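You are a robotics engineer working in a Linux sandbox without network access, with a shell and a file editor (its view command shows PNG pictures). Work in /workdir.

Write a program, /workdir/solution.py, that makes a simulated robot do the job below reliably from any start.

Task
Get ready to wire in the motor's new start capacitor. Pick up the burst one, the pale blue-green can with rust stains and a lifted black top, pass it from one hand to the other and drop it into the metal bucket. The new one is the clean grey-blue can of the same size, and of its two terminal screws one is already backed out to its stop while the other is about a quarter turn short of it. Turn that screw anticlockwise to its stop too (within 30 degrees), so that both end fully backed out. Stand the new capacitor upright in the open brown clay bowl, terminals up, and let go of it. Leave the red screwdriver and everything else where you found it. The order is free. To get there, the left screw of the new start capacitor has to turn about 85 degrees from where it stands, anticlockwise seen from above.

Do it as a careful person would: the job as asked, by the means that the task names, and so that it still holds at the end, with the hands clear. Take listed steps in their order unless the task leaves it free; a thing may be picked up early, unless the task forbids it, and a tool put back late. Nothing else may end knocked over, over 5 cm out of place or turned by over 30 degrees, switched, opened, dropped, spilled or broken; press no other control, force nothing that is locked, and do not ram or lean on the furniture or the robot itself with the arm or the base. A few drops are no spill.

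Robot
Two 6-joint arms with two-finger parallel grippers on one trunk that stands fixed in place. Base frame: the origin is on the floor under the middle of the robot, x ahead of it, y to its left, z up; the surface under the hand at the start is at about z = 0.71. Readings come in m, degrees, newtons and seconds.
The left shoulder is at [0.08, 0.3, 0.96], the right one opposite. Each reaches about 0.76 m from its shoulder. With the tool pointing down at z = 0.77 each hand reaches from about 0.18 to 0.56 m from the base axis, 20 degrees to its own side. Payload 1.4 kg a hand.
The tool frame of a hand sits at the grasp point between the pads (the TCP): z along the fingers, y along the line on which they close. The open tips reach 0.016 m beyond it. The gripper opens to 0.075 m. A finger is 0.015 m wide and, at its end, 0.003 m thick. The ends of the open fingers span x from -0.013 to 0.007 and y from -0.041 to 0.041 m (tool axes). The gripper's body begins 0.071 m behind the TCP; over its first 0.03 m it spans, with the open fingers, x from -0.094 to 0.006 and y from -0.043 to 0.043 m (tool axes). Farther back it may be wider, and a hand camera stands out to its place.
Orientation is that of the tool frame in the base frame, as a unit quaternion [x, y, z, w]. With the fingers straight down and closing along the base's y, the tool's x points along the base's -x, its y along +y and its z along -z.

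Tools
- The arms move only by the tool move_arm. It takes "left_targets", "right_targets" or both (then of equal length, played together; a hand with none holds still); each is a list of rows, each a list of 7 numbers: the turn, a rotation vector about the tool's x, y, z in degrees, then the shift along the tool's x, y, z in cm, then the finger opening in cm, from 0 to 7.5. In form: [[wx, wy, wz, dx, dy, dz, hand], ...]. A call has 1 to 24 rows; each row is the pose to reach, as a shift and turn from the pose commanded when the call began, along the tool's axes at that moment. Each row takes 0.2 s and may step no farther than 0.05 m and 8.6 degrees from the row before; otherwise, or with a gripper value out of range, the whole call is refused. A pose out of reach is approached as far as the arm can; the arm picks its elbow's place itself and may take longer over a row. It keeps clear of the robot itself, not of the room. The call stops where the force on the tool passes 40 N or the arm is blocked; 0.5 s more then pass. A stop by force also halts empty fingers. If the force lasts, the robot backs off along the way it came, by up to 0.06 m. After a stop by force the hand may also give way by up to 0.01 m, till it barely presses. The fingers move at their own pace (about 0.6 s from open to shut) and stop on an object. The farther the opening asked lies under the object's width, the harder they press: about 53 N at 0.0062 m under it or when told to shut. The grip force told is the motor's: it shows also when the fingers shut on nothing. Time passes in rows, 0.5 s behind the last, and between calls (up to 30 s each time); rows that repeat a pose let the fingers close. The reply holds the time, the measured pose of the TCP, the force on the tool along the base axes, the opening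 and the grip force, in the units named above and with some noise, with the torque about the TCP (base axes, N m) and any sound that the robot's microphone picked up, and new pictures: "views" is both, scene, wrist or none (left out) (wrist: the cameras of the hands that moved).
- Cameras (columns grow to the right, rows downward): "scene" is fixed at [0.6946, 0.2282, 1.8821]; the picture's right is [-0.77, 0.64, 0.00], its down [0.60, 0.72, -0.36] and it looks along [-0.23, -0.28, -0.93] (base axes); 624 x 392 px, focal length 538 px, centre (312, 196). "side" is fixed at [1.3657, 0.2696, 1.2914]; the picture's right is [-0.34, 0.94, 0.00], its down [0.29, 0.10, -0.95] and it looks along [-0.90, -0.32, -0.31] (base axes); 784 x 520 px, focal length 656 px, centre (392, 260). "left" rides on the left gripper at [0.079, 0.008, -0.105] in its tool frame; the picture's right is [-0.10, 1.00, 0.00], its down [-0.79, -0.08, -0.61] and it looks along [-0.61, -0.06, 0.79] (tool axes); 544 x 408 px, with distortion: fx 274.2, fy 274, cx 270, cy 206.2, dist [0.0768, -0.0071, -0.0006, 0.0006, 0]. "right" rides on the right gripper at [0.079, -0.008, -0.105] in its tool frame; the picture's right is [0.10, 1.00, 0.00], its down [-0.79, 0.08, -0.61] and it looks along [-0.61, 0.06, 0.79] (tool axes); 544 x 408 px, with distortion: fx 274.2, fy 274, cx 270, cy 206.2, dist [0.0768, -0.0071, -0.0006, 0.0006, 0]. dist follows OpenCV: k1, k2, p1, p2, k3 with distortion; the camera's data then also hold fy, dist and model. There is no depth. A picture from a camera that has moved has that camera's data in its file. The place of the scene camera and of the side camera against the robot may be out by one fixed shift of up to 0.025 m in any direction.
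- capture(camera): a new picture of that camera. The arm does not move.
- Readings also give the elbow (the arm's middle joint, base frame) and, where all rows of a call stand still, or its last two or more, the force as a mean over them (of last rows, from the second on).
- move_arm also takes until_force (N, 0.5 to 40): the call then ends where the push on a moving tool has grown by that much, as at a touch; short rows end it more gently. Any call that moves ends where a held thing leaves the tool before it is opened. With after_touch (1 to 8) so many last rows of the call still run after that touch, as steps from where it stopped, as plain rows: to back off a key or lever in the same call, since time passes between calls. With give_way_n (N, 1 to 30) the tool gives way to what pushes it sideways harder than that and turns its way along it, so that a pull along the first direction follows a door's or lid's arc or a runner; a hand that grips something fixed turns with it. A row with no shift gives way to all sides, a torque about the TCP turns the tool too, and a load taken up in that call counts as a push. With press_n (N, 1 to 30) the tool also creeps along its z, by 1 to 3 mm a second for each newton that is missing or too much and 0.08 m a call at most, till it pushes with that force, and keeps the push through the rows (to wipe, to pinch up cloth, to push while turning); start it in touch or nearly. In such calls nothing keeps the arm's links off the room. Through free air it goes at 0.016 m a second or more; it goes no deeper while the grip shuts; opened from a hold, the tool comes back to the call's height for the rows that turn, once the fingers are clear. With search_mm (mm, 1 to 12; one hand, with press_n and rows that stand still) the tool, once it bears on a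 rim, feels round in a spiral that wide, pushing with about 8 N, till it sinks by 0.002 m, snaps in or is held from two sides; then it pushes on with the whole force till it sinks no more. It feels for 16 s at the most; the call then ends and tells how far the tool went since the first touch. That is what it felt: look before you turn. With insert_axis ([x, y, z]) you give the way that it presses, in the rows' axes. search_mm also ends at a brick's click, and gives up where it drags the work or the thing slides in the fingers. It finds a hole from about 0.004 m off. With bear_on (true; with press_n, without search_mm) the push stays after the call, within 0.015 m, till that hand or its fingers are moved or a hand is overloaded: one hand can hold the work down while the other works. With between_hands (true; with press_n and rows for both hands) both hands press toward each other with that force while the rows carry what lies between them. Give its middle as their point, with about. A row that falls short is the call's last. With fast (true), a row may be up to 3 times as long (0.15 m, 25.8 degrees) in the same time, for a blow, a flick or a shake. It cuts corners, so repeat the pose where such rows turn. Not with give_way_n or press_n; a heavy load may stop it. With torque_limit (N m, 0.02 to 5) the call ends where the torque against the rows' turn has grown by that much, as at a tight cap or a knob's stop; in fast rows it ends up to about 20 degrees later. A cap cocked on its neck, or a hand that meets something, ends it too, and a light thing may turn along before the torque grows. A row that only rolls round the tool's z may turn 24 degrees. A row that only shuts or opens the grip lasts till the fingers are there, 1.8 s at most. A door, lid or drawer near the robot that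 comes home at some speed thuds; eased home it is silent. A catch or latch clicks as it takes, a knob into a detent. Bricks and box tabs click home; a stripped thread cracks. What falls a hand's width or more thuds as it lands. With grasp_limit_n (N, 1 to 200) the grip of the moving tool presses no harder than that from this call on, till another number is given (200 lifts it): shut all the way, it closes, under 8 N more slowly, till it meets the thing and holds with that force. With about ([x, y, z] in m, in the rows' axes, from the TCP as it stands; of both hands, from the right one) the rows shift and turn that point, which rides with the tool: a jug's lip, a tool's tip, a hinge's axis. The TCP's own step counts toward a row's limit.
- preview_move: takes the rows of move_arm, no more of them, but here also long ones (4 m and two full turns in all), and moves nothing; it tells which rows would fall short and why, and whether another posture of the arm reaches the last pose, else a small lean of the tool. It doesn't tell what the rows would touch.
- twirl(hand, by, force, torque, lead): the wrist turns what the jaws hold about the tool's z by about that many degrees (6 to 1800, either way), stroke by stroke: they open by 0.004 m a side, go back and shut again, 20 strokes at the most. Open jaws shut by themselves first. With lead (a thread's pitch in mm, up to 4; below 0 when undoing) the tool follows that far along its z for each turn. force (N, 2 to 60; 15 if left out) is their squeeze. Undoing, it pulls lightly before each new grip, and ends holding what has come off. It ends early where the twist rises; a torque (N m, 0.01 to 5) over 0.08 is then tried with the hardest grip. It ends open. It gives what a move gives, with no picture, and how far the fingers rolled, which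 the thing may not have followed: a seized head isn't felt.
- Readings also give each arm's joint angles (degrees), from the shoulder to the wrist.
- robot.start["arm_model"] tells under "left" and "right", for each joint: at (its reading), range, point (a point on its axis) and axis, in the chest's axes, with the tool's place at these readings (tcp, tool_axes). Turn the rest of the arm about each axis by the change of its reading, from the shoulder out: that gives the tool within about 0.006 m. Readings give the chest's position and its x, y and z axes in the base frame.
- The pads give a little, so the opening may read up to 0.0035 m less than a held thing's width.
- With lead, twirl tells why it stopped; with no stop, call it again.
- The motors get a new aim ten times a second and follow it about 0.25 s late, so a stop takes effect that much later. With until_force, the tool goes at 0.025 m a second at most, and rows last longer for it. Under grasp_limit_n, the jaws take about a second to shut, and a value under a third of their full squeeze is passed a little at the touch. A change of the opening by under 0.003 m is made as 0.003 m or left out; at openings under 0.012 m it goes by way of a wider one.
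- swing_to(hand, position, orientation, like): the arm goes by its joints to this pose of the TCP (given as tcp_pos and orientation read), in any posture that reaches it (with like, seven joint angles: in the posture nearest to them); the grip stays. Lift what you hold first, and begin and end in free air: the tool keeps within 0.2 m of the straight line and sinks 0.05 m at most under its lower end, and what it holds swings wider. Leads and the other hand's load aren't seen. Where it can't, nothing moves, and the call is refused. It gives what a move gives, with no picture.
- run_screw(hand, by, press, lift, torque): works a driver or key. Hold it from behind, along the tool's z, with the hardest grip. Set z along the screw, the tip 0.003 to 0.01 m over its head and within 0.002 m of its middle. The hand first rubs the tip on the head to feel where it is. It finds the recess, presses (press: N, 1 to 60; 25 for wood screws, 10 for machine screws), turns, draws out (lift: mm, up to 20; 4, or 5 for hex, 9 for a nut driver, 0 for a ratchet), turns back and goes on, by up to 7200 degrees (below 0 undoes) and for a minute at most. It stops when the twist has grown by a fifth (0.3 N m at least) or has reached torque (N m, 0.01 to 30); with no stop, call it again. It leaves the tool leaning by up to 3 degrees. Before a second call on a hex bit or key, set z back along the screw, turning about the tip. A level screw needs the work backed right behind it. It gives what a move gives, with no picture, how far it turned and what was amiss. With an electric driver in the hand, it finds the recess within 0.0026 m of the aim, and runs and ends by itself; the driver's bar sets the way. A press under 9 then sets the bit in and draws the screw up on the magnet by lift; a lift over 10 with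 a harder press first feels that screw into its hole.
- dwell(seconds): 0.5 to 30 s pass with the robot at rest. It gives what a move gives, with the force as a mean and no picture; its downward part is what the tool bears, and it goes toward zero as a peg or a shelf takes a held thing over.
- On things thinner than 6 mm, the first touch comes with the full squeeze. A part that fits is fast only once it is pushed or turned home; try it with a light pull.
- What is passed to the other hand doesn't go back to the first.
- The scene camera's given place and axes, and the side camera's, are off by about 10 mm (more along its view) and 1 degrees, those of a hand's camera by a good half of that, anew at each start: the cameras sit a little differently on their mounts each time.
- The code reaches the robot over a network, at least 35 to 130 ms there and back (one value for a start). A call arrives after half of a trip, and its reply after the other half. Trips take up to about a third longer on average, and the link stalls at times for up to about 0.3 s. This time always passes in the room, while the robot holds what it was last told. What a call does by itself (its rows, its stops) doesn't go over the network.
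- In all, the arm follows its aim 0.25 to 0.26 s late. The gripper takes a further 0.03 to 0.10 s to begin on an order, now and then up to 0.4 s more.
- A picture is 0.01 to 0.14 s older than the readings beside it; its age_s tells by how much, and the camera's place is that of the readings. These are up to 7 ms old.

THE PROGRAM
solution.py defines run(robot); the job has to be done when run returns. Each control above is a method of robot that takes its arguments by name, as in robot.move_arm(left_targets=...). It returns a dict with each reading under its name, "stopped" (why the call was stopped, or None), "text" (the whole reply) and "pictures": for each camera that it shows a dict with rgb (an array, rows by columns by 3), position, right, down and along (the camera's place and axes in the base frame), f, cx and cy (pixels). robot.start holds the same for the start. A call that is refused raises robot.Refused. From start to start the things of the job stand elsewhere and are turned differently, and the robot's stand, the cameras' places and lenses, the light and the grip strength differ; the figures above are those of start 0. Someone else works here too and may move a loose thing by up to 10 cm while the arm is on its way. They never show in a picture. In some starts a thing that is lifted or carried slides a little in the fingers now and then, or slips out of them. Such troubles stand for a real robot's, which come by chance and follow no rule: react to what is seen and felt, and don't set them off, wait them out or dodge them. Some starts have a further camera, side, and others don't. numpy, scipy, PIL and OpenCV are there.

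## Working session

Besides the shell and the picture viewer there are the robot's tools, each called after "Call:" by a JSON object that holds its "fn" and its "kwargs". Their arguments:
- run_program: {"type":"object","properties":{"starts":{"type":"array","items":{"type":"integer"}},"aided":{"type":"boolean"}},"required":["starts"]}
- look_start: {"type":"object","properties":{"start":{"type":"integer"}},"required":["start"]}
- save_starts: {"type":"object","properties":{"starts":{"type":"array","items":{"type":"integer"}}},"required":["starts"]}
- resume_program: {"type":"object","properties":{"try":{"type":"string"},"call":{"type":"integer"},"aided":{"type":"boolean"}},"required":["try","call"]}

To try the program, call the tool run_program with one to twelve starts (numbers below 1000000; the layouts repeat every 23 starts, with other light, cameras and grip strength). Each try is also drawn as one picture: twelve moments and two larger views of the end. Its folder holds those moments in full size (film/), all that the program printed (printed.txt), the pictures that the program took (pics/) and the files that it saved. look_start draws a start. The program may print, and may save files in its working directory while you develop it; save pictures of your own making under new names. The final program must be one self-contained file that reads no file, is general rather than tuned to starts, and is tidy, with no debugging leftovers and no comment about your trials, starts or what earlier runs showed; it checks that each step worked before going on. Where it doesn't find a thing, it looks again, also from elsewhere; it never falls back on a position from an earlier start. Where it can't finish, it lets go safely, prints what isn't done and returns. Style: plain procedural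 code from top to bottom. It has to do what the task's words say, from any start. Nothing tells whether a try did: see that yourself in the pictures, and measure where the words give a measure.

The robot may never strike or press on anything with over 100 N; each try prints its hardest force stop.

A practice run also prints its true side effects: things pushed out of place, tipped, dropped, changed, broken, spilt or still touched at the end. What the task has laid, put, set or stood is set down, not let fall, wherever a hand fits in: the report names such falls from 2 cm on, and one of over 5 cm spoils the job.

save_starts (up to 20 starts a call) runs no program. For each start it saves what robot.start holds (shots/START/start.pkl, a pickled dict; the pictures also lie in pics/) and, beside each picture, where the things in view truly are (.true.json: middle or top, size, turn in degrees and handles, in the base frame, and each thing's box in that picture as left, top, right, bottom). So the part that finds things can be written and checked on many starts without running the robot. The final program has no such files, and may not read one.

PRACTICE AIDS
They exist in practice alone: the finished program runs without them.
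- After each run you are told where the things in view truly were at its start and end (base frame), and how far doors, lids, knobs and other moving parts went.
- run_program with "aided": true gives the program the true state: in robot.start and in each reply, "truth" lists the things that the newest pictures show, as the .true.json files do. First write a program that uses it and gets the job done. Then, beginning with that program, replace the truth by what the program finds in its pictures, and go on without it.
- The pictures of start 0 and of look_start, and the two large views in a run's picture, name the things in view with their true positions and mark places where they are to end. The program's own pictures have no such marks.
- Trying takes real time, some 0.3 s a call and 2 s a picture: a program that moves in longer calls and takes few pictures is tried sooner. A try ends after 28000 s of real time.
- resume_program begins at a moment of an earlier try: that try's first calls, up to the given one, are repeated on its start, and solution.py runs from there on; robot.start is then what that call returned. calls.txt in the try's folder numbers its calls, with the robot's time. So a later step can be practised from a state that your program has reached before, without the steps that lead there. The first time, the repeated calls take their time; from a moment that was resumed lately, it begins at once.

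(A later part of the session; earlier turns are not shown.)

```bash
cd /workdir; grep -n "^[a-zA-Z]" runs/014_start4/printed.txt | head -30; n=$(grep -n "Done: the new capacitor's left" runs/014_start4/printed.txt | cut -d: -f1); sed -n "$((n-45)),$((n+110))p" runs/014_start4/printed.txt | cut -c1-260
```

```text
105:Done: the burst capacitor is in the bucket
122:turn_screw: the new can isn't where it was
156:turn_screw: the right hand was held back on its way
190:turn_screw: the can didn't come to rest at the height that it should
195:turn_screw: stopped in row 16 (right hand): the force on the tool passed its limit at 40 N (the readings are from after the stop); the commanded pose is now the measured one
290:turn_screw: stopped in row 4 (right hand): the held thing left the tool; the commanded pose is now the measured one
487:turn_screw: the can didn't come to rest at the height that it should
629:Done: the new capacitor's left screw is backed out
700:stand_new_can: the can didn't come to rest at the height that it should
722:stand_new_can: the can didn't come to rest at the height that it should
738:stand_new_can: the can didn't come to rest at the height that it should
758:stand_new_can: the bowl can't be reached with this hold
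796:stand_new_can: stopped in row 5 (right hand): the held thing left the tool; the commanded pose is now the measured one
924:stand_new_can: stopped in row 4 (right hand): the held thing left the tool; the commanded pose is now the measured one
1258:stand_new_can: the new can won't lie as it is needed
1342:stand_new_can: stopped in row 4 (right hand): the held thing left the tool; the commanded pose is now the measured one
1343:NOT done: the new capacitor stands in the bowl
    turn 18.8636 [3.7737 0.4193 0.329 ] 0.0057
  TEXT stops so far: 1, the hardest at 40 N
  270 t483.7 r turn_screw<attempt p [ 0.443 -0.164  0.752] err [3. 1. 6.] [-0.4 -1.   0.5] F [-2.3, -1.1, 2.5] o 0.0057 q [18. 55. 77. 50. 87.  6.]
  view 66 right (call 271)
    label 0.9177 28 0.0619
    turn 38.8461 [3.2911 0.5238 0.362 ] 0.0057
  TEXT stops so far: 1, the hardest at 40 N
  272 t486.0 r turn_screw<attempt p [ 0.443 -0.163  0.752] err [3. 1. 6.] [-0.  -0.8  0.3] F [1.1, -0.2, 2.0] o 0.0057 q [ 20.  55.  77.  50.  87. -12.]
  view 67 right (call 273)
    label 0.9239 25 0.0638
    turn 59.0068 [3.131  0.6995 0.3759] 0.0057
  TEXT stops so far: 1, the hardest at 40 N
  274 t488.3 r turn_screw<attempt p [ 0.443 -0.162  0.751] err [3. 1. 6.] [ 0.2 -0.5  0.9] F [2.9, 2.1, 2.2] o 0.0057 q [ 21.  55.  78.  50.  87. -25.]
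  view 68 right (call 275)
    label 0.8524 29 0.0774
    turn 73.6447 [2.9587 0.9038 0.3746] 0.0057
  TEXT stops so far: 1, the hardest at 40 N
  276 t490.5 r turn_screw<attempt p [ 0.443 -0.162  0.751] err [3. 1. 5.] [ 0.3 -0.4  0.6] F [3.9, 0.6, 3.1] o 0.0057 q [ 22.  54.  80.  49.  87. -34.]
  view 69 right (call 277)
    label 0.8451 37 0.0775
    turn 83.9147 [2.9963 0.9402 0.3043] 0.0057
  TEXT stops so far: 1, the hardest at 40 N
  278 t492.8 r turn_screw<attempt p [ 0.442 -0.162  0.751] err [3. 1. 5.] [ 0.4 -0.3  0.4] F [4.2, 0.4, 1.5] o 0.0057 q [ 23.  53.  81.  48.  87. -42.]
  view 70 right (call 279)
    label 0.8649 35 0.0712
    turn 92.1829 [2.8092 0.8757 0.1672] 0.0057
  TEXT stops so far: 1, the hardest at 40 N
  280 t495.1 r turn_screw<attempt p [ 0.442 -0.162  0.751] err [3. 1. 5.] [ 0.5 -0.3  0.8] F [3.7, 1.8, 2.5] o 0.0057 q [ 23.  52.  83.  47.  87. -48.]
  view 71 right (call 281)
    label 0.8158 40 0.0893
    turn 97.0595 [2.8603 0.799  1.9189] 0.0057
  TEXT stops so far: 1, the hardest at 40 N
  282 t497.4 r turn_screw<attempt p [ 0.441 -0.162  0.75 ] err [2. 2. 4.] [ 0.3 -0.4  0.6] F [1.4, 1.0, 2.6] o 0.0057 q [ 24.  51.  84.  47.  87. -54.]
  view 72 right (call 283)
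    label 0.7552 42 0.0838
    turn 98.4155 [2.979  0.6981 6.7006] 0.0057
  TEXT stops so far: 1, the hardest at 40 N
  284 t499.5 r set_grip<turn_screw p [ 0.441 -0.162  0.75 ] err [2. 1. 4.] [ 0.3 -0.2  0.2] F [1.2, 0.1, 2.3] o 0.0125 q [ 24.  51.  84.  46.  87. -54.]
  TEXT stops so far: 1, the hardest at 40 N
  285 t501.9 r turn_screw<attempt p [ 0.438 -0.166  0.788] err [-4. -1. -8.] [-0.8  0.6  0.2] F [-0.4, 0.3, -2.2] o 0.0125 q [ 24.  48.  82.  54.  87. -55.]
  view 73 right (call 286)
    label 0.9129 58 0.0555
  TEXT stops so far: 1, the hardest at 40 N
  287 t504.4 r set_grip<turn_screw p [ 0.438 -0.166  0.789] err [-4. -1. -7.] [-1.   0.6  0.2] F [0.0, -0.1, -2.3] o 0.0749 q [ 24.  48.  82.  54.  87. -55.]
    slot 0 0.4014 98.4155
Done: the new capacitor's left screw is backed out
  TEXT stops so far: 1, the hardest at 40 N
  288 t507.5 r travel<find_can p [ 0.349 -0.206  0.849] err [-0.  2. -2.] [-0.2  0.2 -0.3] F [3.2, 0.9, -1.3] o 0.0749 q [ 18.  10. 124.  31.  90.  -0.]
  view 74 right (call 289)
    outline new [ 0.3791 -0.1986  0.735 ] [ 0.3766 -0.1962  0.7291] 1.0
    label 0.9644 77 0.0541
    identify new 0.3587 0.0026 True
    found new [ 0.3769 -0.1962  0.7275] [ 0.9259  0.3751 -0.0445] [ 0.0508 -0.0069  0.9987]
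  view 75 scene (call 290)
    sight bowl 0.5439 [ 0.7345 -0.1406  0.786 ]
  TEXT stops so far: 1, the hardest at 40 N
  291 t510.2 r set_grip<pick_up p [ 0.349 -0.206  0.848] err [-0.  2. -2.] [-0.2  0.2 -0.3] F [2.8, 0.7, -0.2] o 0.0749 q [ 18.  10. 124.  31.  90.  -0.]
  TEXT stops so far: 1, the hardest at 40 N
  292 t513.6 r travel<pick_up p [ 0.422 -0.178  0.829] err [-1. -1.  2.] [-0.2 -0.5  0.3] F [-10.7, -4.0, 0.1] o 0.0749 q [19. 52. 66. 73. 90. -3.]
  view 76 right (call 293)
    outline new [ 0.3769 -0.1962  0.735 ] [ 0.3744 -0.1964  0.7408] 1.0
    label 0.8731 63 0.0555
    identify new 0.311 -0.0006 True
  TEXT stops so far: 1, the hardest at 40 N
  294 t515.9 r reach<pick_up p [ 0.417 -0.18   0.788] err [2. 0. 4.] [-0.3 -0.7  0.1] F [0.2, -0.1, 0.6] o 0.0749 q [19. 58. 67. 70. 90. -3.]
  TEXT stops so far: 1, the hardest at 40 N
  295 t517.1 r reach<pick_up p [ 0.414 -0.181  0.783] err [ 1. -0.  3.] [-0.4 -0.3  0. ] F [-3.2, -2.1, 0.3] o 0.0749 q [19. 59. 66. 70. 91. -3.]
  view 77 right (call 296)
    outline new [ 0.375  -0.1961  0.7387] [ 0.3772 -0.1964  0.7407] 0.9556
    label 0.8916 70 0.0715
    identify new 0.3024 -0.0026 True
  TEXT stops so far: 1, the hardest at 40 N
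  297 t519.2 r reach<pick_up p [ 0.411 -0.183  0.743] err [4. 2. 2.] [-0.1 -0.7  0.2] F [5.1, 2.3, 0.3] o 0.0749 q [19. 61. 71. 62. 91. -3.]
  TEXT stops so far: 1, the hardest at 40 N
  298 t520.4 r reach<pick_up p [ 0.404 -0.184  0.74 ] err [2. 2. 0.] [-0.2 -0.5  0.2] F [2.8, 1.2, 0.4] o 0.0749 q [19. 61. 73. 61. 91. -3.]
  TEXT stops so far: 1, the hardest at 40 N
  299 t521.6 r reach<pick_up p [ 0.404 -0.185  0.741] err [-0.  1. -1.] [-0.3 -0.2  0.2] F [-4.0, -2.0, 0.8] o 0.0749 q [19. 61. 72. 62. 91. -3.]
  TEXT stops so far: 1, the hardest at 40 N
  300 t522.8 r reach<pick_up p [ 0.408 -0.184  0.743] err [1. 2. 1.] [-0.4 -0.1  0.2] F [-3.5, -1.1, -0.7] o 0.0749 q [19. 61. 72. 62. 91. -3.]
  TEXT stops so far: 1, the hardest at 40 N
  301 t524.9 r set_grip<close_on p [ 0.408 -0.184  0.742] err [ 2.  2. -0.] [-0.1 -0.5  0.3] F [-2.2, -0.3, -0.3] o 0.0494 q [19. 61. 72. 62. 91. -3.]
  TEXT stops so far: 1, the hardest at 40 N
  302 t526.3 r rise<pick_up p [ 0.408 -0.185  0.785] err [  1.   1. -12.] [-0.2 -0.   0.2] F [-0.4, 0.4, -3.9] o 0.0494 q [19. 57. 70. 68. 91. -3.]
  view 78 right (call 303)
    label 0.8882 57 0.0678
    held right 0.9821 [ 0.0292 -0.0001  0.0108] [-0.98    0.0077 -0.1987] [0.0311 0.     0.0109] [-0.9793  0.     -0.2026]
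  view 79 right (call 304)
    label 0.8878 57 0.0701
    held right 1.0 [ 0.0292 -0.0001  0.0108] [-0.9801  0.0077 -0.1984] [ 0.0292 -0.0001  0.0108] [-0.98    0.0077 -0.1987]
  TEXT stops so far: 1, the hardest at 40 N
  TEXT stops so far: 1, the hardest at 40 N
  306 t533.4 r travel<put_in_bowl p [ 0.575 -0.176  0.895] err [ -9.  -0. -16.] [-0.1  3.7 -0.2] F [0.9, -0.1, 0.3] o 0.0494 q [ 14.  28. 125. -48.  90.   0.]
  view 80 scene (call 307)
    sight bowl 0.5426 [ 0.7345 -0.1406  0.786 ]
  view 81 right (call 308)
    label 0.9138 56 0.064
    held right 0.875 [ 0.0292 -0.0001  0.0109] [-0.9796  0.0072 -0.201 ] [ 0.0292 -0.0001  0.0108] [-0.9801  0.0077 -0.1984]
  TEXT stops so far: 1, the hardest at 40 N
  309 t536.9 r travel<put_in_bowl p [ 0.721 -0.142  0.89 ] err [ -9.   0. -21.] [-0.1  3.5 -0.1] F [-11.3, -2.1, 0.1] o 0.0494 q [ 14.  55.  77. -26.  90.   0.]
  TEXT stops so far: 1, the hardest at 40 N
  310 t538.5 r reach<put_in_bowl p [ 0.722 -0.142  0.866] err [ -8.   0. -15.] [ 0.   3.5 -0.1] F [-1.5, 0.4, 0.1] o 0.0494 q [ 13.  58.  77. -30.  90.   0.]
  TEXT stops so far: 1, the hardest at 40 N
  311 t539.9 r reach<put_in_bowl p [ 0.728 -0.142  0.877] err [ -9.  -0. -20.] [ 0.   4.  -0.1] F [-2.7, 0.2, 0.2] o 0.0494 q [ 13.  58.  77. -33.  90.   0.]
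  TEXT stops so far: 1, the hardest at 40 N
  312 t541.1 r reach<put_in_bowl p [ 0.729 -0.142  0.878] err [-10.  -0. -23.] [ 0.1  4.3 -0.1] F [-6.4, -0.2, -1.2] o 0.0494 q [ 13.  58.  76. -32.  90.   0.]
  view 82 right (call 313)
    label 0.9164 56 0.0624
    held right 0.931 [0.0308 0.0005 0.013 ] [-0.9747 -0.0081 -0.2234] [ 0.0292 -0.0001  0.0109] [-0.9796  0.0072 -0.201 ]
  TEXT stops so far: 1, the hardest at 40 N | stopped in row 5 (right hand): the force on the tool changed by as much as was asked; the commanded pose now lies on the row's line, as far along as the tool got
  314 t543.0 r lower<put_in_bowl p [ 0.723 -0.143  0.847] err [0. 0. 0.] [0. 0. 0.] F [-3.2, -1.0, -0.2] o 0.0494 q [ 13.  60.  76. -31.  90.   0.]
  TEXT stops so far: 1, the hardest at 40 N | stopped in row 3 (right hand): the force on the tool changed by as much as was asked; the commanded pose now lies on the row's line, as far along as the tool got
  315 t544.2 r lower<put_in_bowl p [ 0.718 -0.144  0.832] err [0. 0. 0.] [0. 0. 0.] F [1.4, 0.8, -2.0] o 0.0494 q [ 13.  61.  76. -29.  90.   0.]
  TEXT stops so far: 1, the hardest at 40 N | stopped in row 3 (right hand): the force on the tool changed by as much as was asked; the commanded pose now lies on the row's line, as far along as the tool got
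  316 t545.4 r lower<put_in_bowl p [ 0.718 -0.145  0.827] err [0. 0. 0.] [0. 0. 0.] F [0.9, 0.8, -2.0] o 0.0494 q [ 13.  62.  76. -29.  90.   0.]
  TEXT stops so far: 1, the hardest at 40 N | stopped in row 2 (right hand): the force on the tool changed by as much as was asked; the commanded pose now lies on the row's line, as far along as the tool got
  317 t546.4 r lower<put_in_bowl p [ 0.718 -0.144  0.827] err [0. 0. 0.] [0. 0. 0.] F [-2.5, 0.0, -0.7] o 0.0494 q [ 13.  62.  76. -29.  90.   0.]
stand_new_can: the can didn't come to rest at the height that it should
  TEXT stops so far: 1, the hardest at 40 N
  318 t547.4 r rise<recover p [ 0.718 -0.145  0.827] err [ 0. -0. -0.] [-0.1 -0.1  0.1] F [-2.7, -0.8, 0.5] o 0.0491 q [ 13.  62.  76. -29.  90.   0.]
  view 83 scene (call 319)
    sight bowl 0.4116 [ 0.7398 -0.146   0.786 ]
  TEXT stops so far: 1, the hardest at 40 N
  320 t552.1 r travel<park p [ 0.304 -0.419  0.894] err [ 4.  1. -7.] [-0.8 -0.4  0.2] F [2.9, -1.3, -1.8] o 0.0489 q [-26.  12. 111.  56.  89.  -1.]
  view 84 scene (call 321)
    sight bowl 0.2531 [ 0.64  -0.181  0.786]
  view 85 scene (call 322)
    sight bowl 0.6708 [ 0.5127 -0.3667  0.786 ]
  view 86 right (call 323)
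    label 0.9124 49 0.0727
    held right 1.0 [0.0305 0.0008 0.0158] [-0.9702 -0.0136 -0.242 ] [0.0308 0.0005 0.013 ] [-0.9747 -0.0081 -0.2234]
  TEXT stops so far: 1, the hardest at 40 N
  324 t555.8 r travel<lay_down p [ 0.422 -0.177  0.771] err [ 5.  4. -7.] [-0.7 -1.7  0. ] F [-6.1, -2.0, -1.8] o 0.0489 q [21. 60. 67. 66. 97.  7.]
  TEXT stops so far: 1, the hardest at 40 N | stopped in row 5 (right hand): the force on the tool changed by as much as was asked; the commanded pose now lies on the row's line, as far along as the tool got
  325 t557.4 r lower<lay_down p [ 0.425 -0.175  0.759] err [0. 0. 0.] [0. 0. 0.] F [-0.4, -0.6, -1.0] o 0.0489 q [21. 61. 68. 64. 97.  7.]
  TEXT stops so far: 1, the hardest at 40 N | stopped in row 3 (right hand): the force on the tool changed by as much as was asked; the commanded pose now lies on the row's line, as far along as the tool got
  326 t558.6 r lower<lay_down p [ 0.428 -0.173  0.755] err [0. 0. 0.] [0. 0. 0.] F [-2.3, -0.7, -1.5] o 0.0489 q [21. 61. 68. 63. 97.  7.]
  TEXT stops so far: 1, the hardest at 40 N | stopped in row 3 (right hand): the force on the tool changed by as much as was asked; the commanded pose now lies on the row's line, as far along as the tool got
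  327 t559.8 r lower<lay_down p [ 0.428 -0.174  0.754] err [0. 0. 0.] [0. 0. 0.] F [-2.9, -1.7, -0.1] o 0.0489 q [21. 61. 68. 62. 97.  7.]
stand_new_can: the can didn't come to rest at the height that it should
  TEXT stops so far: 1, the hardest at 40 N
  328 t561.2 r rise<recover p [ 0.428 -0.175  0.787] err [  0.  -1. -13.] [-0.1  0.3  0.1] F [1.4, 1.0, -3.3] o 0.0489 q [21. 58. 66. 68. 97.  7.]
  view 87 scene (call 329)
    sight bowl 0.6972 [ 0.5124 -0.3667  0.786 ]
  view 88 right (call 330)
    label 0.8918 49 0.0768
    held right 0.9474 [0.0305 0.0008 0.0158] [-0.9707 -0.0135 -0.2401] [0.0305 0.0008 0.0158] [-0.9702 -0.0136 -0.242 ]
  TEXT stops so far: 1, the hardest at 40 N
  331 t563.1 r travel<lay_down p [ 0.423 -0.177  0.778] err [6. 3. 0.] [-0.7 -1.6  0.2] F [-5.5, -1.8, -0.3] o 0.0489 q [21. 59. 67. 67. 97.  7.]
  TEXT stops so far: 1, the hardest at 40 N | stopped in row 3 (right hand): the force on the tool changed by as much as was asked; the commanded pose now lies on the row's line, as far along as the tool got
  332 t564.4 r lower<lay_down p [ 0.424 -0.176  0.767] err [0. 0. 0.] [0. 0. 0.] F [0.8, 0.4, -1.5] o 0.0489 q [21. 60. 68. 65. 97.  7.]
  TEXT stops so far: 1, the hardest at 40 N | stopped in row 5 (right hand): the force on the tool changed by as much as was asked; the commanded pose now lies on the row's line, as far along as the tool got
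  333 t566.1 r lower<lay_down p [ 0.426 -0.176  0.754] err [0. 0. 0.] [0. 0. 0.] F [-3.2, -0.9, -1.0] o 0.0489 q [21. 61. 68. 63. 97.  7.]
  TEXT stops so far: 1, the hardest at 40 N | stopped in row 3 (right hand): the force on the tool changed by as much as was asked; the commanded pose now lies on the row's line, as far along as the tool got
  334 t567.3 r lower<lay_down p [ 0.427 -0.174  0.753] err [0. 0. 0.] [0. 0. 0.] F [-1.1, -0.5, 0.4] o 0.0489 q [21. 61. 68. 63. 97.  7.]
stand_new_can: the can didn't come to rest at the height that it should
  TEXT stops so far: 1, the hardest at 40 N
```

```bash
cd /workdir; sed -n "100,300p" runs/014_start4/printed.txt | grep -v "stops so far: 1, the hardest at 40 N$" | cut -c1-230
```

```text
  view 22 scene (call 68)
    sight bucket 0.5343 [0.4817 0.2635 0.968 ]
  TEXT heard: thud
  69 t118.4 l set_grip<let_go p [0.505 0.259 1.078] err [-2. -0. -6.] [0.1 1.1 0.5] F [-3.1, -1.1, -3.2] o 0.0749 q [ 5. 28. 48. 75. 90. -0.]
  70 t121.5 l travel<park p [0.24 0.46 1.06] err [0. 0. 0.] [-0.   0.5  0.4] F [2.2, 1.4, 1.2] o 0.0749 q [-41. -17. 101.  71.  92.   3.]
Done: the burst capacitor is in the bucket
  71 t125.5 r travel<find_can p [ 0.504 -0.019  0.855] err [-2.  1.  4.] [-0.2 -0.2 -0.3] F [1.0, 0.4, 0.4] o 0.0749 q [32. 62. 39. 64. 90. -0.]
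  view 23 right (call 72)
    outline new [ 0.532 -0.004  0.735] [ 0.5172 -0.005   0.7316] 0.9823
    label 0.9394 66 0.0431
    identify new 0.355 0.0056 True
    found new [ 0.5169 -0.0046  0.7306] [ 0.9991  0.0022 -0.0434] [0.0434 0.0052 0.999 ]
  73 t128.5 r set_grip<pick_up p [ 0.504 -0.02   0.855] err [-1.  1.  4.] [-0.2 -0.2 -0.2] F [-4.1, -2.1, 0.3] o 0.0749 q [32. 62. 39. 64. 90. -0.]
  74 t130.8 r travel<pick_up p [ 0.478 -0.005  0.811] err [ 0. -1. -7.] [ 0.   1.1 -0.2] F [5.3, 3.9, -0.2] o 0.0749 q [ 37.  51.  70.  40. 104.  34.]
  view 24 right (call 75)
    outline new [ 0.5169 -0.0046  0.735 ] [ 0.6142 -0.0213  0.7254] 0.9167
    label unlike 0.2847
    identify new 0.2707 0.0237 False
    outline new [ 0.5169 -0.0046  0.735 ] [0.7489 0.3537 0.7251] 0.75
    label unlike 0.0
    identify new 0.2278 0.0134 False
    ends 121.1113 133.0625
turn_screw: the new can isn't where it was
  76 t133.5 r recover<attempt p [ 0.454 -0.002  0.866] err [ 1.  2. -7.] [-0.2  0.6 -0.1] F [3.5, 3.2, 0.3] o 0.0749 q [ 39.  43.  72.  46. 105.  36.]
  77 t135.3 r set_grip<recover p [ 0.454 -0.002  0.866] err [ 1.  2. -7.] [-0.2  0.6 -0.1] F [4.3, 2.9, 0.3] o 0.0749 q [ 39.  43.  72.  46. 105.  36.]
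  78 t139.4 r travel<park p [ 0.303 -0.421  0.899] err [ 3. -1. -1.] [ 0.7 -0.1  0.3] F [3.4, -1.7, 1.1] o 0.0749 q [-26.  12. 110.  58.  91.  -1.]
  79 t143.8 r travel<find_can p [ 0.492 -0.021  0.854] err [1. 0. 3.] [-0.1 -0.2 -0. ] F [-11.7, -8.3, -1.2] o 0.0749 q [33. 57. 48. 60. 90. -0.]
  view 25 right (call 80)
    outline new [ 0.5169 -0.0046  0.735 ] [ 0.6093 -0.0209  0.7264] 1.0
    label unlike 0.3292
    identify new 0.3375 0.0193 False
    ends 78.293 141.354
    found new [ 0.6093 -0.0209  0.7264] [ 0.9394 -0.3348 -0.0745] [ 0.1144  0.5105 -0.8523]
  81 t146.5 r set_grip<pick_up p [ 0.492 -0.021  0.854] err [2. 0. 4.] [-0.1 -0.2 -0. ] F [-5.9, -3.5, 0.0] o 0.0749 q [33. 57. 48. 60. 90. -0.]
  82 t149.4 r travel<pick_up p [ 0.556 -0.002  0.814] err [ 3. -1.  9.] [-0.7 -0.2  0.4] F [-0.7, -0.4, 1.5] o 0.0749 q [ 37.  62.  52.  40. 122.  49.]
  view 26 right (call 83)
    outline new [ 0.6093 -0.0209  0.735 ] [ 0.6287 -0.0268  0.7158] 0.85
    label unlike 0.3946
    identify new 0.2536 -0.0047 False
    ends 50.8672 126.6025
  84 t151.9 r reach<pick_up p [ 0.594 -0.013  0.751] err [-2.  1.  3.] [-0.2  0.7  0. ] F [-9.8, -6.3, 1.6] o 0.0749 q [ 36.  73.  48.  28. 128.  46.]
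  85 t153.1 r reach<pick_up p [ 0.598 -0.013  0.749] err [-0.  2.  5.] [-0.5 -0.   0.6] F [-3.8, -2.6, 1.6] o 0.0749 q [ 36.  74.  48.  26. 129.  46.]
  86 t154.3 r reach<pick_up p [ 0.597 -0.015  0.747] err [0. 1. 5.] [-0.5 -0.2  0.5] F [-6.5, -4.2, 0.8] o 0.0749 q [ 36.  74.  48.  27. 129.  46.]
  view 27 right (call 87)
    outline new [ 0.6287 -0.0268  0.7158] [ 0.6212 -0.0219  0.7284] 0.8571
    label unlike 0.0
    identify new 0.3198 0.0059 False
    ends 54.042 64.5625
  TEXT right hand out of reach, approached as far as the arm can: row 2 (row 2: the arm is stretched; short by 0.009 m and 3.0 degrees)
  88 t156.2 r reach<pick_up p [ 0.609 -0.023  0.726] err [0. 0. 0.] [0. 0. 0.] F [1.7, 1.3, -2.1] o 0.0749 q [ 32.  90.  16.  47. 122.  44.]
  TEXT right hand out of reach, approached as far as the arm can: row 1 (row 1: the arm is stretched; short by 0.012 m and 3.0 degrees)
  89 t157.0 r reach<pick_up p [ 0.612 -0.022  0.729] err [0. 0. 0.] [0. 0. 0.] F [2.8, 1.9, -1.2] o 0.0749 q [ 32.  90.  16.  46. 122.  44.]
  TEXT right hand out of reach, approached as far as the arm can: row 1 (row 1: the arm is stretched; short by 0.009 m and 3.0 degrees)
  90 t157.8 r reach<pick_up p [ 0.616 -0.019  0.739] err [0. 0. 0.] [0. 0. 0.] F [0.8, 1.3, -1.2] o 0.0749 q [ 32.  89.  16.  46. 121.  44.]
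  TEXT right hand out of reach, approached as far as the arm can: row 1 (row 1: the arm is stretched; short by 0.009 m and 3.0 degrees)
  91 t158.7 r reach<pick_up p [ 0.606 -0.026  0.718] err [0. 0. 0.] [0. 0. 0.] F [5.1, 4.5, -3.6] o 0.0749 q [ 32.  90.  18.  46. 121.  44.]
turn_screw: the right hand was held back on its way
  92 t160.5 r recover<attempt p [ 0.578 -0.011  0.783] err [ 8.  1. 18.] [-2.1 -0.5  0.6] F [-10.7, -10.0, 0.6] o 0.0749 q [ 35.  69.  46.  38. 121.  46.]
  93 t162.3 r set_grip<recover p [ 0.579 -0.01   0.785] err [ 8.  1. 20.] [-2.1 -0.5  0.6] F [-9.8, -8.3, 0.8] o 0.0749 q [ 35.  69.  46.  39. 121.  46.]
  95 t169.0 r travel<park p [ 0.308 -0.424  0.905] err [ 8. -4.  5.] [-1.1 -0.9 -0. ] F [0.4, 0.1, 2.3] o 0.0749 q [-27.  12. 108.  59.  89.  -2.]
  96 t174.2 r travel<find_can p [ 0.558 -0.05   0.856] err [ 2. -2. 17.] [-1.  -1.  -0.2] F [-6.2, -3.4, 0.7] o 0.0749 q [26. 50. 64. 35. 89. -1.]
  view 28 right (call 97)
    outline new [ 0.6093 -0.0209  0.735 ] [ 0.5994 -0.0503  0.7272] 0.957
    label 0.8965 22 0.0408
    identify new 0.3135 0.0109 True
    found new [ 0.5997 -0.0496  0.7259] [ 0.9494 -0.3118 -0.0372] [0.2357 0.6295 0.7403]
  98 t177.3 r set_grip<pick_up p [ 0.558 -0.05   0.856] err [ 2. -2. 17.] [-1.  -1.  -0.2] F [-4.7, -2.8, 0.1] o 0.0749 q [26. 50. 64. 35. 89. -1.]
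  99 t180.2 r travel<pick_up p [ 0.552 -0.032  0.826] err [ 8. -0. 20.] [-2.  -0.7  1. ] F [1.0, -0.7, 0.9] o 0.0749 q [ 34.  53.  69.  30. 120.  45.]
  view 29 right (call 100)
    outline new [ 0.5997 -0.0496  0.735 ] [ 0.6017 -0.0517  0.7277] 0.6848
    label 0.9086 30 0.0399
    identify new 0.2541 -0.006 True
  101 t182.7 r reach<pick_up p [ 0.58  -0.044  0.782] err [ 4. -1. 19.] [-1.  -0.7  0.9] F [-5.9, -3.5, 1.2] o 0.0749 q [ 31.  62.  60.  29. 118.  42.]
  102 t183.9 r reach<pick_up p [ 0.576 -0.043  0.762] err [ 5. -1. 18.] [-1.4 -0.6  0.8] F [-6.2, -3.7, 1.1] o 0.0749 q [ 32.  65.  59.  29. 118.  43.]
  view 30 right (call 103)
    outline new [ 0.6034 -0.0521  0.7257] [ 0.6042 -0.0504  0.7281] 0.7379
    label unlike 0.426
    identify new 0.3053 -0.0042 False
    ends 69.9971 133.9336
  104 t186.1 r reach<pick_up p [ 0.609 -0.046  0.75 ] err [ 6.  5. 21.] [-1.4 -1.   1. ] F [-1.3, 0.0, 1.8] o 0.0749 q [ 30.  72.  48.  30. 117.  41.]
  105 t187.5 r reach<pick_up p [ 0.604 -0.049  0.731] err [ 8.  6. 22.] [-1.9 -0.9  1.3] F [-2.1, -0.6, 1.7] o 0.0749 q [ 30.  74.  47.  30. 117.  41.]
  106 t188.7 r reach<pick_up p [ 0.604 -0.05   0.729] err [ 8.  7. 21.] [-2.1 -0.9  1.2] F [-3.6, -2.5, 1.6] o 0.0749 q [ 30.  74.  47.  30. 117.  41.]
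  107 t190.7 r set_grip<close_on p [ 0.603 -0.05   0.729] err [ 8.  7. 21.] [-2.  -0.8  1.1] F [-2.9, -1.4, 1.9] o 0.0494 q [ 30.  75.  47.  30. 118.  40.]
  108 t192.3 r rise<pick_up p [ 0.59  -0.059  0.777] err [-6. -2. -8.] [ 0.4  1.8 -0.8] F [-1.4, -0.8, -4.1] o 0.0494 q [ 30.  69.  46.  40. 118.  40.]
  view 31 right (call 109)
    label unlike 0.0
    held right 0.7245 [-0.0026  0.0004  0.0033] [-0.7625  0.0022  0.647 ] [-0.     -0.      0.0016] [-0.7676  0.      0.6409]
  110 t197.6 r travel<lay_down p [ 0.378 -0.193  0.768] err [-3. -2. -3.] [-0.2  2.1  0.9] F [3.2, 1.2, -4.0] o 0.0494 q [ 13.  20. 148. -26.  81.   6.]
  TEXT stopped in row 3 (right hand): the force on the tool changed by as much as was asked; the commanded pose now lies on the row's line, as far along as the tool got
  111 t198.9 r lower<lay_down p [ 0.389 -0.19   0.772] err [0. 0. 0.] [0. 0. 0.] F [0.8, 0.1, -1.1] o 0.0491 q [ 13.  21. 148. -30.  81.   6.]
turn_screw: the can didn't come to rest at the height that it should
  112 t200.2 r rise<recover p [ 0.385 -0.191  0.797] err [-4. -1. -3.] [-0.1  0.  -0.1] F [-1.0, 0.6, -3.1] o 0.0 q [ 13.  13. 148. -23.  81.   6.]
  113 t201.4 r travel<lay_down p [ 0.381 -0.192  0.775] err [ 0. -0.  4.] [-0.5 -0.7 -0. ] F [0.2, -1.0, 2.6] o 0.0 q [ 14.  19. 149. -29.  81.   6.]
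  TEXT stops so far: 1, the hardest at 40 N | stopped in row 16 (right hand): the force on the tool passed its limit at 40 N (the readings are from after the stop); the commanded pose is now the measured one
  114 t205.2 r lower<lay_down p [ 0.378 -0.193  0.717] err [0. 0. 0.] [0. 0. 0.] F [0.3, -0.9, -0.1] o 0.0 q [ 14.  35. 149. -45.  81.   6.]
turn_screw: stopped in row 16 (right hand): the force on the tool passed its limit at 40 N (the readings are from after the stop); the commanded pose is now the measured one
  115 t207.0 r set_grip<recover p [ 0.378 -0.191  0.718] err [-0.  2.  1.] [-0.5 -0.2  0.2] F [0.0, 0.4, -0.3] o 0.006 q [ 14.  35. 149. -45.  81.   6.]
  116 t208.6 r recover<attempt p [ 0.345 -0.209  0.761] err [ 2.  2. -1.] [ 0.3 -0.3  0.1] F [2.2, 1.0, -2.6] o 0.006 q [ 12.  18. 158. -37.  80.   4.]
  117 t210.8 r set_grip<recover p [ 0.344 -0.209  0.76 ] err [ 1.  2. -2.] [ 0.3 -0.1 -0.1] F [2.4, -0.1, -3.4] o 0.0749 q [ 12.  18. 158. -37.  80.   4.]
  118 t215.8 r travel<park p [ 0.3   -0.417  0.9  ] err [ 0.  3. -0.] [-0.3 -0.2 -0. ] F [-1.5, 1.3, -0.3] o 0.0749 q [-26.  11. 111.  58.  90.  -1.]
  119 t218.5 r travel<find_can p [ 0.354 -0.2    0.853] err [2. 1. 2.] [-0.1 -0.  -0.2] F [1.6, -1.4, 2.3] o 0.0749 q [ 19.  11. 122.  32.  90.  -0.]
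  view 32 right (call 120)
    outline new [ 0.382  -0.1914  0.735 ] [ 0.364  -0.14    0.7302] 0.9833
    label unlike 0.2723
    identify new 0.3181 -0.004 False
    ends 72.9023 164.5513
    found new [ 0.364  -0.14    0.7302] [-0.9603 -0.2678  0.0779] [-0.1561  0.2849 -0.9458]
  121 t221.4 r set_grip<pick_up p [ 0.354 -0.201  0.853] err [2. 0. 2.] [-0.2 -0.1 -0.1] F [2.6, 0.7, 0.9] o 0.066 q [ 18.  11. 122.  32.  90.  -0.]
  122 t223.3 r travel<pick_up p [ 0.338 -0.112  0.827] err [-1.  1.  1.] [-0.5 -0.4 -0.1] F [-2.4, -3.2, 0.0] o 0.066 q [ 42.  30. 104.  45. 112.  24.]
  view 33 right (call 123)
    outline new [ 0.364 -0.14   0.735] [ 0.3683 -0.1457  0.7328] 1.0
    label unlike 0.3225
    identify new 0.4356 0.0111 False
    ends 62.7295 125.3516
  124 t225.5 r reach<pick_up p [ 0.357 -0.13   0.785] err [-1. -1.  3.] [ 0.3 -0.4  0.1] F [-4.2, -1.8, 1.2] o 0.066 q [ 37.  38. 101.  42. 111.  21.]
  125 t226.7 r reach<pick_up p [ 0.358 -0.13   0.782] err [-1. -1.  2.] [ 0.6 -0.4  0. ] F [-3.3, -2.2, 1.7] o 0.066 q [ 37.  39. 101.  42. 111.  21.]
  view 34 right (call 126)
    outline new [ 0.3683 -0.1457  0.7328] [ 0.3703 -0.1452  0.734 ] 0.9917
    label unlike 0.2902
    identify new 0.4391 0.0066 False
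    ends 72.8809 102.1665
  127 t228.8 r reach<pick_up p [ 0.372 -0.14   0.746] err [3. 3. 4.] [ 0.1 -0.7  0.1] F [-0.1, 0.6, 2.5] o 0.066 q [ 35.  44. 101.  35. 111.  18.]
  128 t230.1 r reach<pick_up p [ 0.368 -0.144  0.741] err [2. 2. 4.] [ 0.2 -0.9  0.4] F [-1.4, -0.3, 1.7] o 0.066 q [ 34.  45. 102.  34. 111.  18.]
  129 t232.1 r set_grip<close_on p [ 0.367 -0.144  0.74 ] err [1. 2. 3.] [ 0.2 -0.6  0.2] F [-2.4, -0.9, 2.2] o 0.0489 q [ 34.  45. 102.  34. 111.  18.]
  130 t233.5 r rise<pick_up p [ 0.362 -0.147  0.787] err [-3. -1. -8.] [ 0.6  0.7 -0.4] F [2.9, 0.9, -5.3] o 0.0489 q [ 35.  39. 101.  44. 111.  18.]
  view 35 right (call 131)
    label unlike 0.3393
    held right 0.9747 [-0.0042  0.0003  0.0078] [ 0.987  -0.0001 -0.1605] [-0.0025  0.      0.0065] [ 0.9854  0.     -0.1704]
  133 t240.9 r travel<lay_down p [ 0.392 -0.101  0.773] err [ 1. -0. -3.] [0.3 0.1 0.5] F [-3.6, -4.0, -0.8] o 0.0489 q [  37.   54.   77.   71.   89. -111.]
  TEXT stops so far: 1, the hardest at 40 N | stopped in row 9 (right hand): the force on the tool changed by as much as was asked; the commanded pose now lies on the row's line, as far along as the tool got
  134 t243.2 r lower<lay_down p [ 0.393 -0.099  0.75 ] err [0. 0. 0.] [0. 0. 0.] F [-2.6, -2.3, -0.2] o 0.0486 q [  37.   57.   77.   68.   89. -111.]
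  135 t245.2 r set_grip<let_go p [ 0.392 -0.1    0.75 ] err [-1. -1. -1.] [-0.1  0.   0. ] F [1.2, 0.6, 0.5] o 0.0619 q [  37.   57.   77.   68.   89. -111.]
  136 t247.0 r lay_down<arrange p [ 0.41  -0.087  0.81 ] err [-5. -3. -5.] [-1.3 -0.4 -0.2] F [-1.0, -2.0, -1.6] o 0.0616 q [  37.   57.   61.   84.   89. -112.]
  137 t249.1 r set_grip<lay_down p [ 0.41  -0.086  0.812] err [-4. -2. -4.] [-1.2 -0.4 -0.2] F [-2.0, -1.3, -0.1] o 0.0746 q [  37.   57.   61.   85.   89. -112.]
  138 t254.6 r travel<find_can p [ 0.357 -0.115  0.849] err [-2.  1. -2.] [-0.3  1.3 -1. ] F [2.6, 2.2, -0.6] o 0.0746 q [ 32.  20. 111.  36.  90.  -1.]
  view 36 right (call 139)
    outline new [ 0.3861 -0.0993  0.735 ] [ 0.3762 -0.1112  0.7311] 0.9167
    label unlike 0.4413
    identify new 0.3836 0.0015 False
    ends 77.2676 114.7671
    found new [ 0.3762 -0.1112  0.7311] [ 0.8655 -0.4957 -0.072 ] [ 0.1673  0.4216 -0.8912]
  140 t257.3 r set_grip<pick_up p [ 0.358 -0.116  0.849] err [-2. -0. -2.] [-0.4  1.3 -0.9] F [2.5, 1.9, -1.8] o 0.0658 q [ 32.  20. 111.  36.  90.  -1.]
  141 t261.1 r travel<pick_up p [ 0.376 -0.075  0.828] err [-2. -1.  3.] [-0.   0.2 -1. ] F [-4.2, -4.0, 0.1] o 0.0658 q [ 37.  50.  69.  75. 107.  66.]
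  view 37 right (call 142)
    outline new [ 0.3762 -0.1112  0.735 ] [ 0.377  -0.1123  0.7371] 0.9667
    label unlike 0.2852
    identify new 0.3768 0.0022 False
    ends 36.125 142.1592
  143 t263.2 r reach<pick_up p [ 0.381 -0.093  0.792] err [0. 1. 6.] [ 0.1 -0.5 -0.5] F [0.2, -0.3, 2.4] o 0.0658 q [ 34.  53.  73.  69. 105.  64.]
  144 t264.4 r reach<pick_up p [ 0.379 -0.095  0.784] err [-2. -0.  3.] [ 0.4 -0.5 -1. ] F [-1.6, 0.5, 0.7] o 0.0658 q [ 34.  53.  74.  68. 105.  64.]
  145 t265.6 r reach<pick_up p [ 0.379 -0.095  0.784] err [-3. -1.  0.] [ 0.7 -0.3 -1.1] F [-3.3, -2.5, 0.5] o 0.0658 q [ 33.  54.  74.  68. 105.  64.]
  146 t266.8 r reach<pick_up p [ 0.38  -0.093  0.786] err [-3. -1. -0.] [ 0.7 -0.2 -1.1] F [-0.9, 0.7, -0.4] o 0.0658 q [ 33.  53.  74.  68. 105.  64.]
  view 38 right (call 147)
    outline new [ 0.377  -0.1123  0.7371] [ 0.3794 -0.112   0.737 ] 0.9583
    label unlike 0.2247
    identify new 0.385 0.0017 False
    ends 40.1279 120.2969
  148 t269.1 r reach<pick_up p [ 0.379 -0.106  0.749] err [-1.  3.  4.] [-0.3  0.  -0.4] F [1.0, 1.5, 1.9] o 0.0658 q [ 32.  55.  80.  60. 105.  63.]
  149 t270.3 r reach<pick_up p [ 0.379 -0.109  0.744] err [-2.  3.  4.] [-0.3 -0.  -0.7] F [0.0, 0.3, 1.0] o 0.0658 q [ 32.  56.  80.  59. 105.  63.]
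  150 t272.3 r set_grip<close_on p [ 0.378 -0.11   0.743] err [-3.  2.  3.] [ 0.1  0.1 -0.8] F [-2.3, 0.2, 1.8] o 0.0491 q [ 32.  56.  79.  59. 106.  63.]
  TEXT stops so far: 1, the hardest at 40 N | stopped in row 4 (right hand): the held thing left the tool; the commanded pose is now the measured one
  151 t274.2 r rise<pick_up p [ 0.376 -0.112  0.795] err [0. 0. 0.] [0. 0. 0.] F [-0.4, 0.2, 0.5] o 0.0 q [ 32.  50.  77.  68. 106.  62.]
turn_screw: stopped in row 4 (right hand): the held thing left the tool; the commanded pose is now the measured one
  152 t276.2 r set_grip<recover p [ 0.376 -0.112  0.795] err [0. 0. 0.] [0. 0. 0.] F [-0.3, -0.2, -0.3] o 0.006 q [ 32.  50.  77.  68. 106.  62.]
  153 t278.1 r recover<attempt p [ 0.381 -0.093  0.846] err [-0. -2. -4.] [ 0.8 -0.2 -0.4] F [0.0, -0.7, -0.8] o 0.006 q [ 34.  51.  65.  81. 105.  64.]
  154 t280.3 r set_grip<recover p [ 0.381 -0.092  0.847] err [-0. -2. -3.] [ 0.5 -0.  -0.1] F [3.7, 2.1, 0.4] o 0.0749 q [ 34.  51.  65.  81. 105.  64.]
  155 t284.1 r travel<park p [ 0.301 -0.42   0.9  ] err [ 1.  0. -1.] [0.5 0.3 0.1] F [2.1, -0.2, 0.8] o 0.0749 q [-26.  12. 110.  58.  90.  -1.]
  156 t287.4 r travel<find_can p [ 0.351 -0.131  0.854] err [1. 0. 3.] [-0.2 -0.3 -0.2] F [0.9, 0.3, 1.0] o 0.0749 q [ 30.  16. 116.  33.  90.  -0.]
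```

```bash
cd /workdir; cat shots/4/pics/*scene.true.json | head -c 3500; ls shots/4 shots/4/pics; cat dev/sheet.py
```

```text
{"time_s": 0.0, "things": [{"name": "burst start capacitor", "centre": [0.511, -0.14, 0.735], "size": [0.05, 0.049, 0.122], "yaw": -90.0, "tilt": 90, "foot_top_z": [0.71, 0.759], "box": [386, 208, 431, 260]}, {"name": "metal bucket", "centre": [0.473, 0.268, 0.84], "size": [0.28, 0.276, 0.26], "yaw": 69.0, "tilt": 0, "foot_top_z": [0.71, 0.97], "box": [171, 37, 320, 185]}, {"name": "new start capacitor", "centre": [0.529, 0.0, 0.735], "size": [0.05, 0.049, 0.118], "yaw": -90.0, "tilt": 90, "foot_top_z": [0.71, 0.759], "box": [341, 166, 385, 216]}, {"name": "clay bowl", "centre": [0.735, -0.14, 0.748], "size": [0.124, 0.121, 0.076], "yaw": 171.0, "tilt": 0, "foot_top_z": [0.71, 0.786], "box": [442, 123, 502, 179]}, {"name": "metal bucket handle", "centre": [0.559, 0.234, 0.945], "handles": [[0.609, 0.215, 0.942]], "moves": "turns", "axis": [0.36, 0.93, 0.0], "pivot": [0.473, 0.268, 0.95], "now": 93.0, "shut_open": [93.0, -93.0], "box": [212, 42, 324, 178]}, {"name": "red screwdriver", "centre": [0.502, -0.347, 0.723], "size": [0.026, 0.026, 0.218], "yaw": -90.0, "tilt": 90, "foot_top_z": [0.71, 0.736], "box": [440, 260, 467, 283]}, {"name": "right screw of the new start capacitor", "centre": [0.583, -0.009, 0.737], "moves": "turns", "axis": [0.0, 0.0, 1.0], "pivot": [0.583, -0.009, 0.736], "now": 1200.0, "shut_open": [0.0, 1200.0]}]}shots/4:
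pics
start.pkl

shots/4/pics:
000_left.json
000_left.png
000_left.true.json
000_right.json
000_right.png
000_right.true.json
000_scene.json
000_scene.png
000_scene.true.json
000_side.json
000_side.png
000_side.true.json
import pickle,sys,cv2,numpy as np,glob
def find(run): return sorted(glob.glob(f'/workdir/runs/{run}*'))[0]
def load(run):
    L=pickle.load(open(find(run)+'/log.pkl','rb'))
    return L
def getcam(L,i):
    c=dict(L[i][1]); c['rgb']=c['rgb'].astype(np.float32); c['log']=np.log(c['rgb']+12); c['clear']=c['clear'].astype(np.float32); return c
def tile(ims,cols,out='/workdir/dev/m1.png'):
    h=max(i.shape[0] for i in ims); w=max(i.shape[1] for i in ims)
    ims=[cv2.copyMakeBorder(i,0,h-i.shape[0],0,w-i.shape[1],0) for i in ims]
    while len(ims)%cols: ims.append(ims[0]*0)
    cv2.imwrite(out,np.vstack([np.hstack(ims[k:k+cols]) for k in range(0,len(ims),cols)]))
def picture(L,i,scale=1,mask=True):
    name,cam=L[i][:2]; im=cam['rgb'][:,:,::-1].copy()
    if mask: cv2.drawContours(im,cv2.findContours(cam['clear'],cv2.RETR_LIST,cv2.CHAIN_APPROX_NONE)[0],-1,(0,0,255),1)
    im=cv2.resize(im,None,fx=scale,fy=scale,interpolation=cv2.INTER_AREA if scale<1 else cv2.INTER_CUBIC)
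    cv2.putText(im,f'{i} {name}',(5,18),0,0.55,(0,255,255),2); return im
if __name__=='__main__':
    a=sys.argv; L=load(a[1]); ids=[]
    for x in a[4:]:
        ids+= list(range(int(x.split('-')[0]),min(len(L),int(x.split('-')[1])+1))) if '-' in x else [int(x)]
    tile([picture(L,i,float(a[3])) for i in ids or range(len(L))],int(a[2]))
```

```bash
cd /workdir; python3 dev/sheet.py 014_start4 3 0.9 23 24 25 26 27 28 30 31 32 82 83 86
```

```text
(no output)
```

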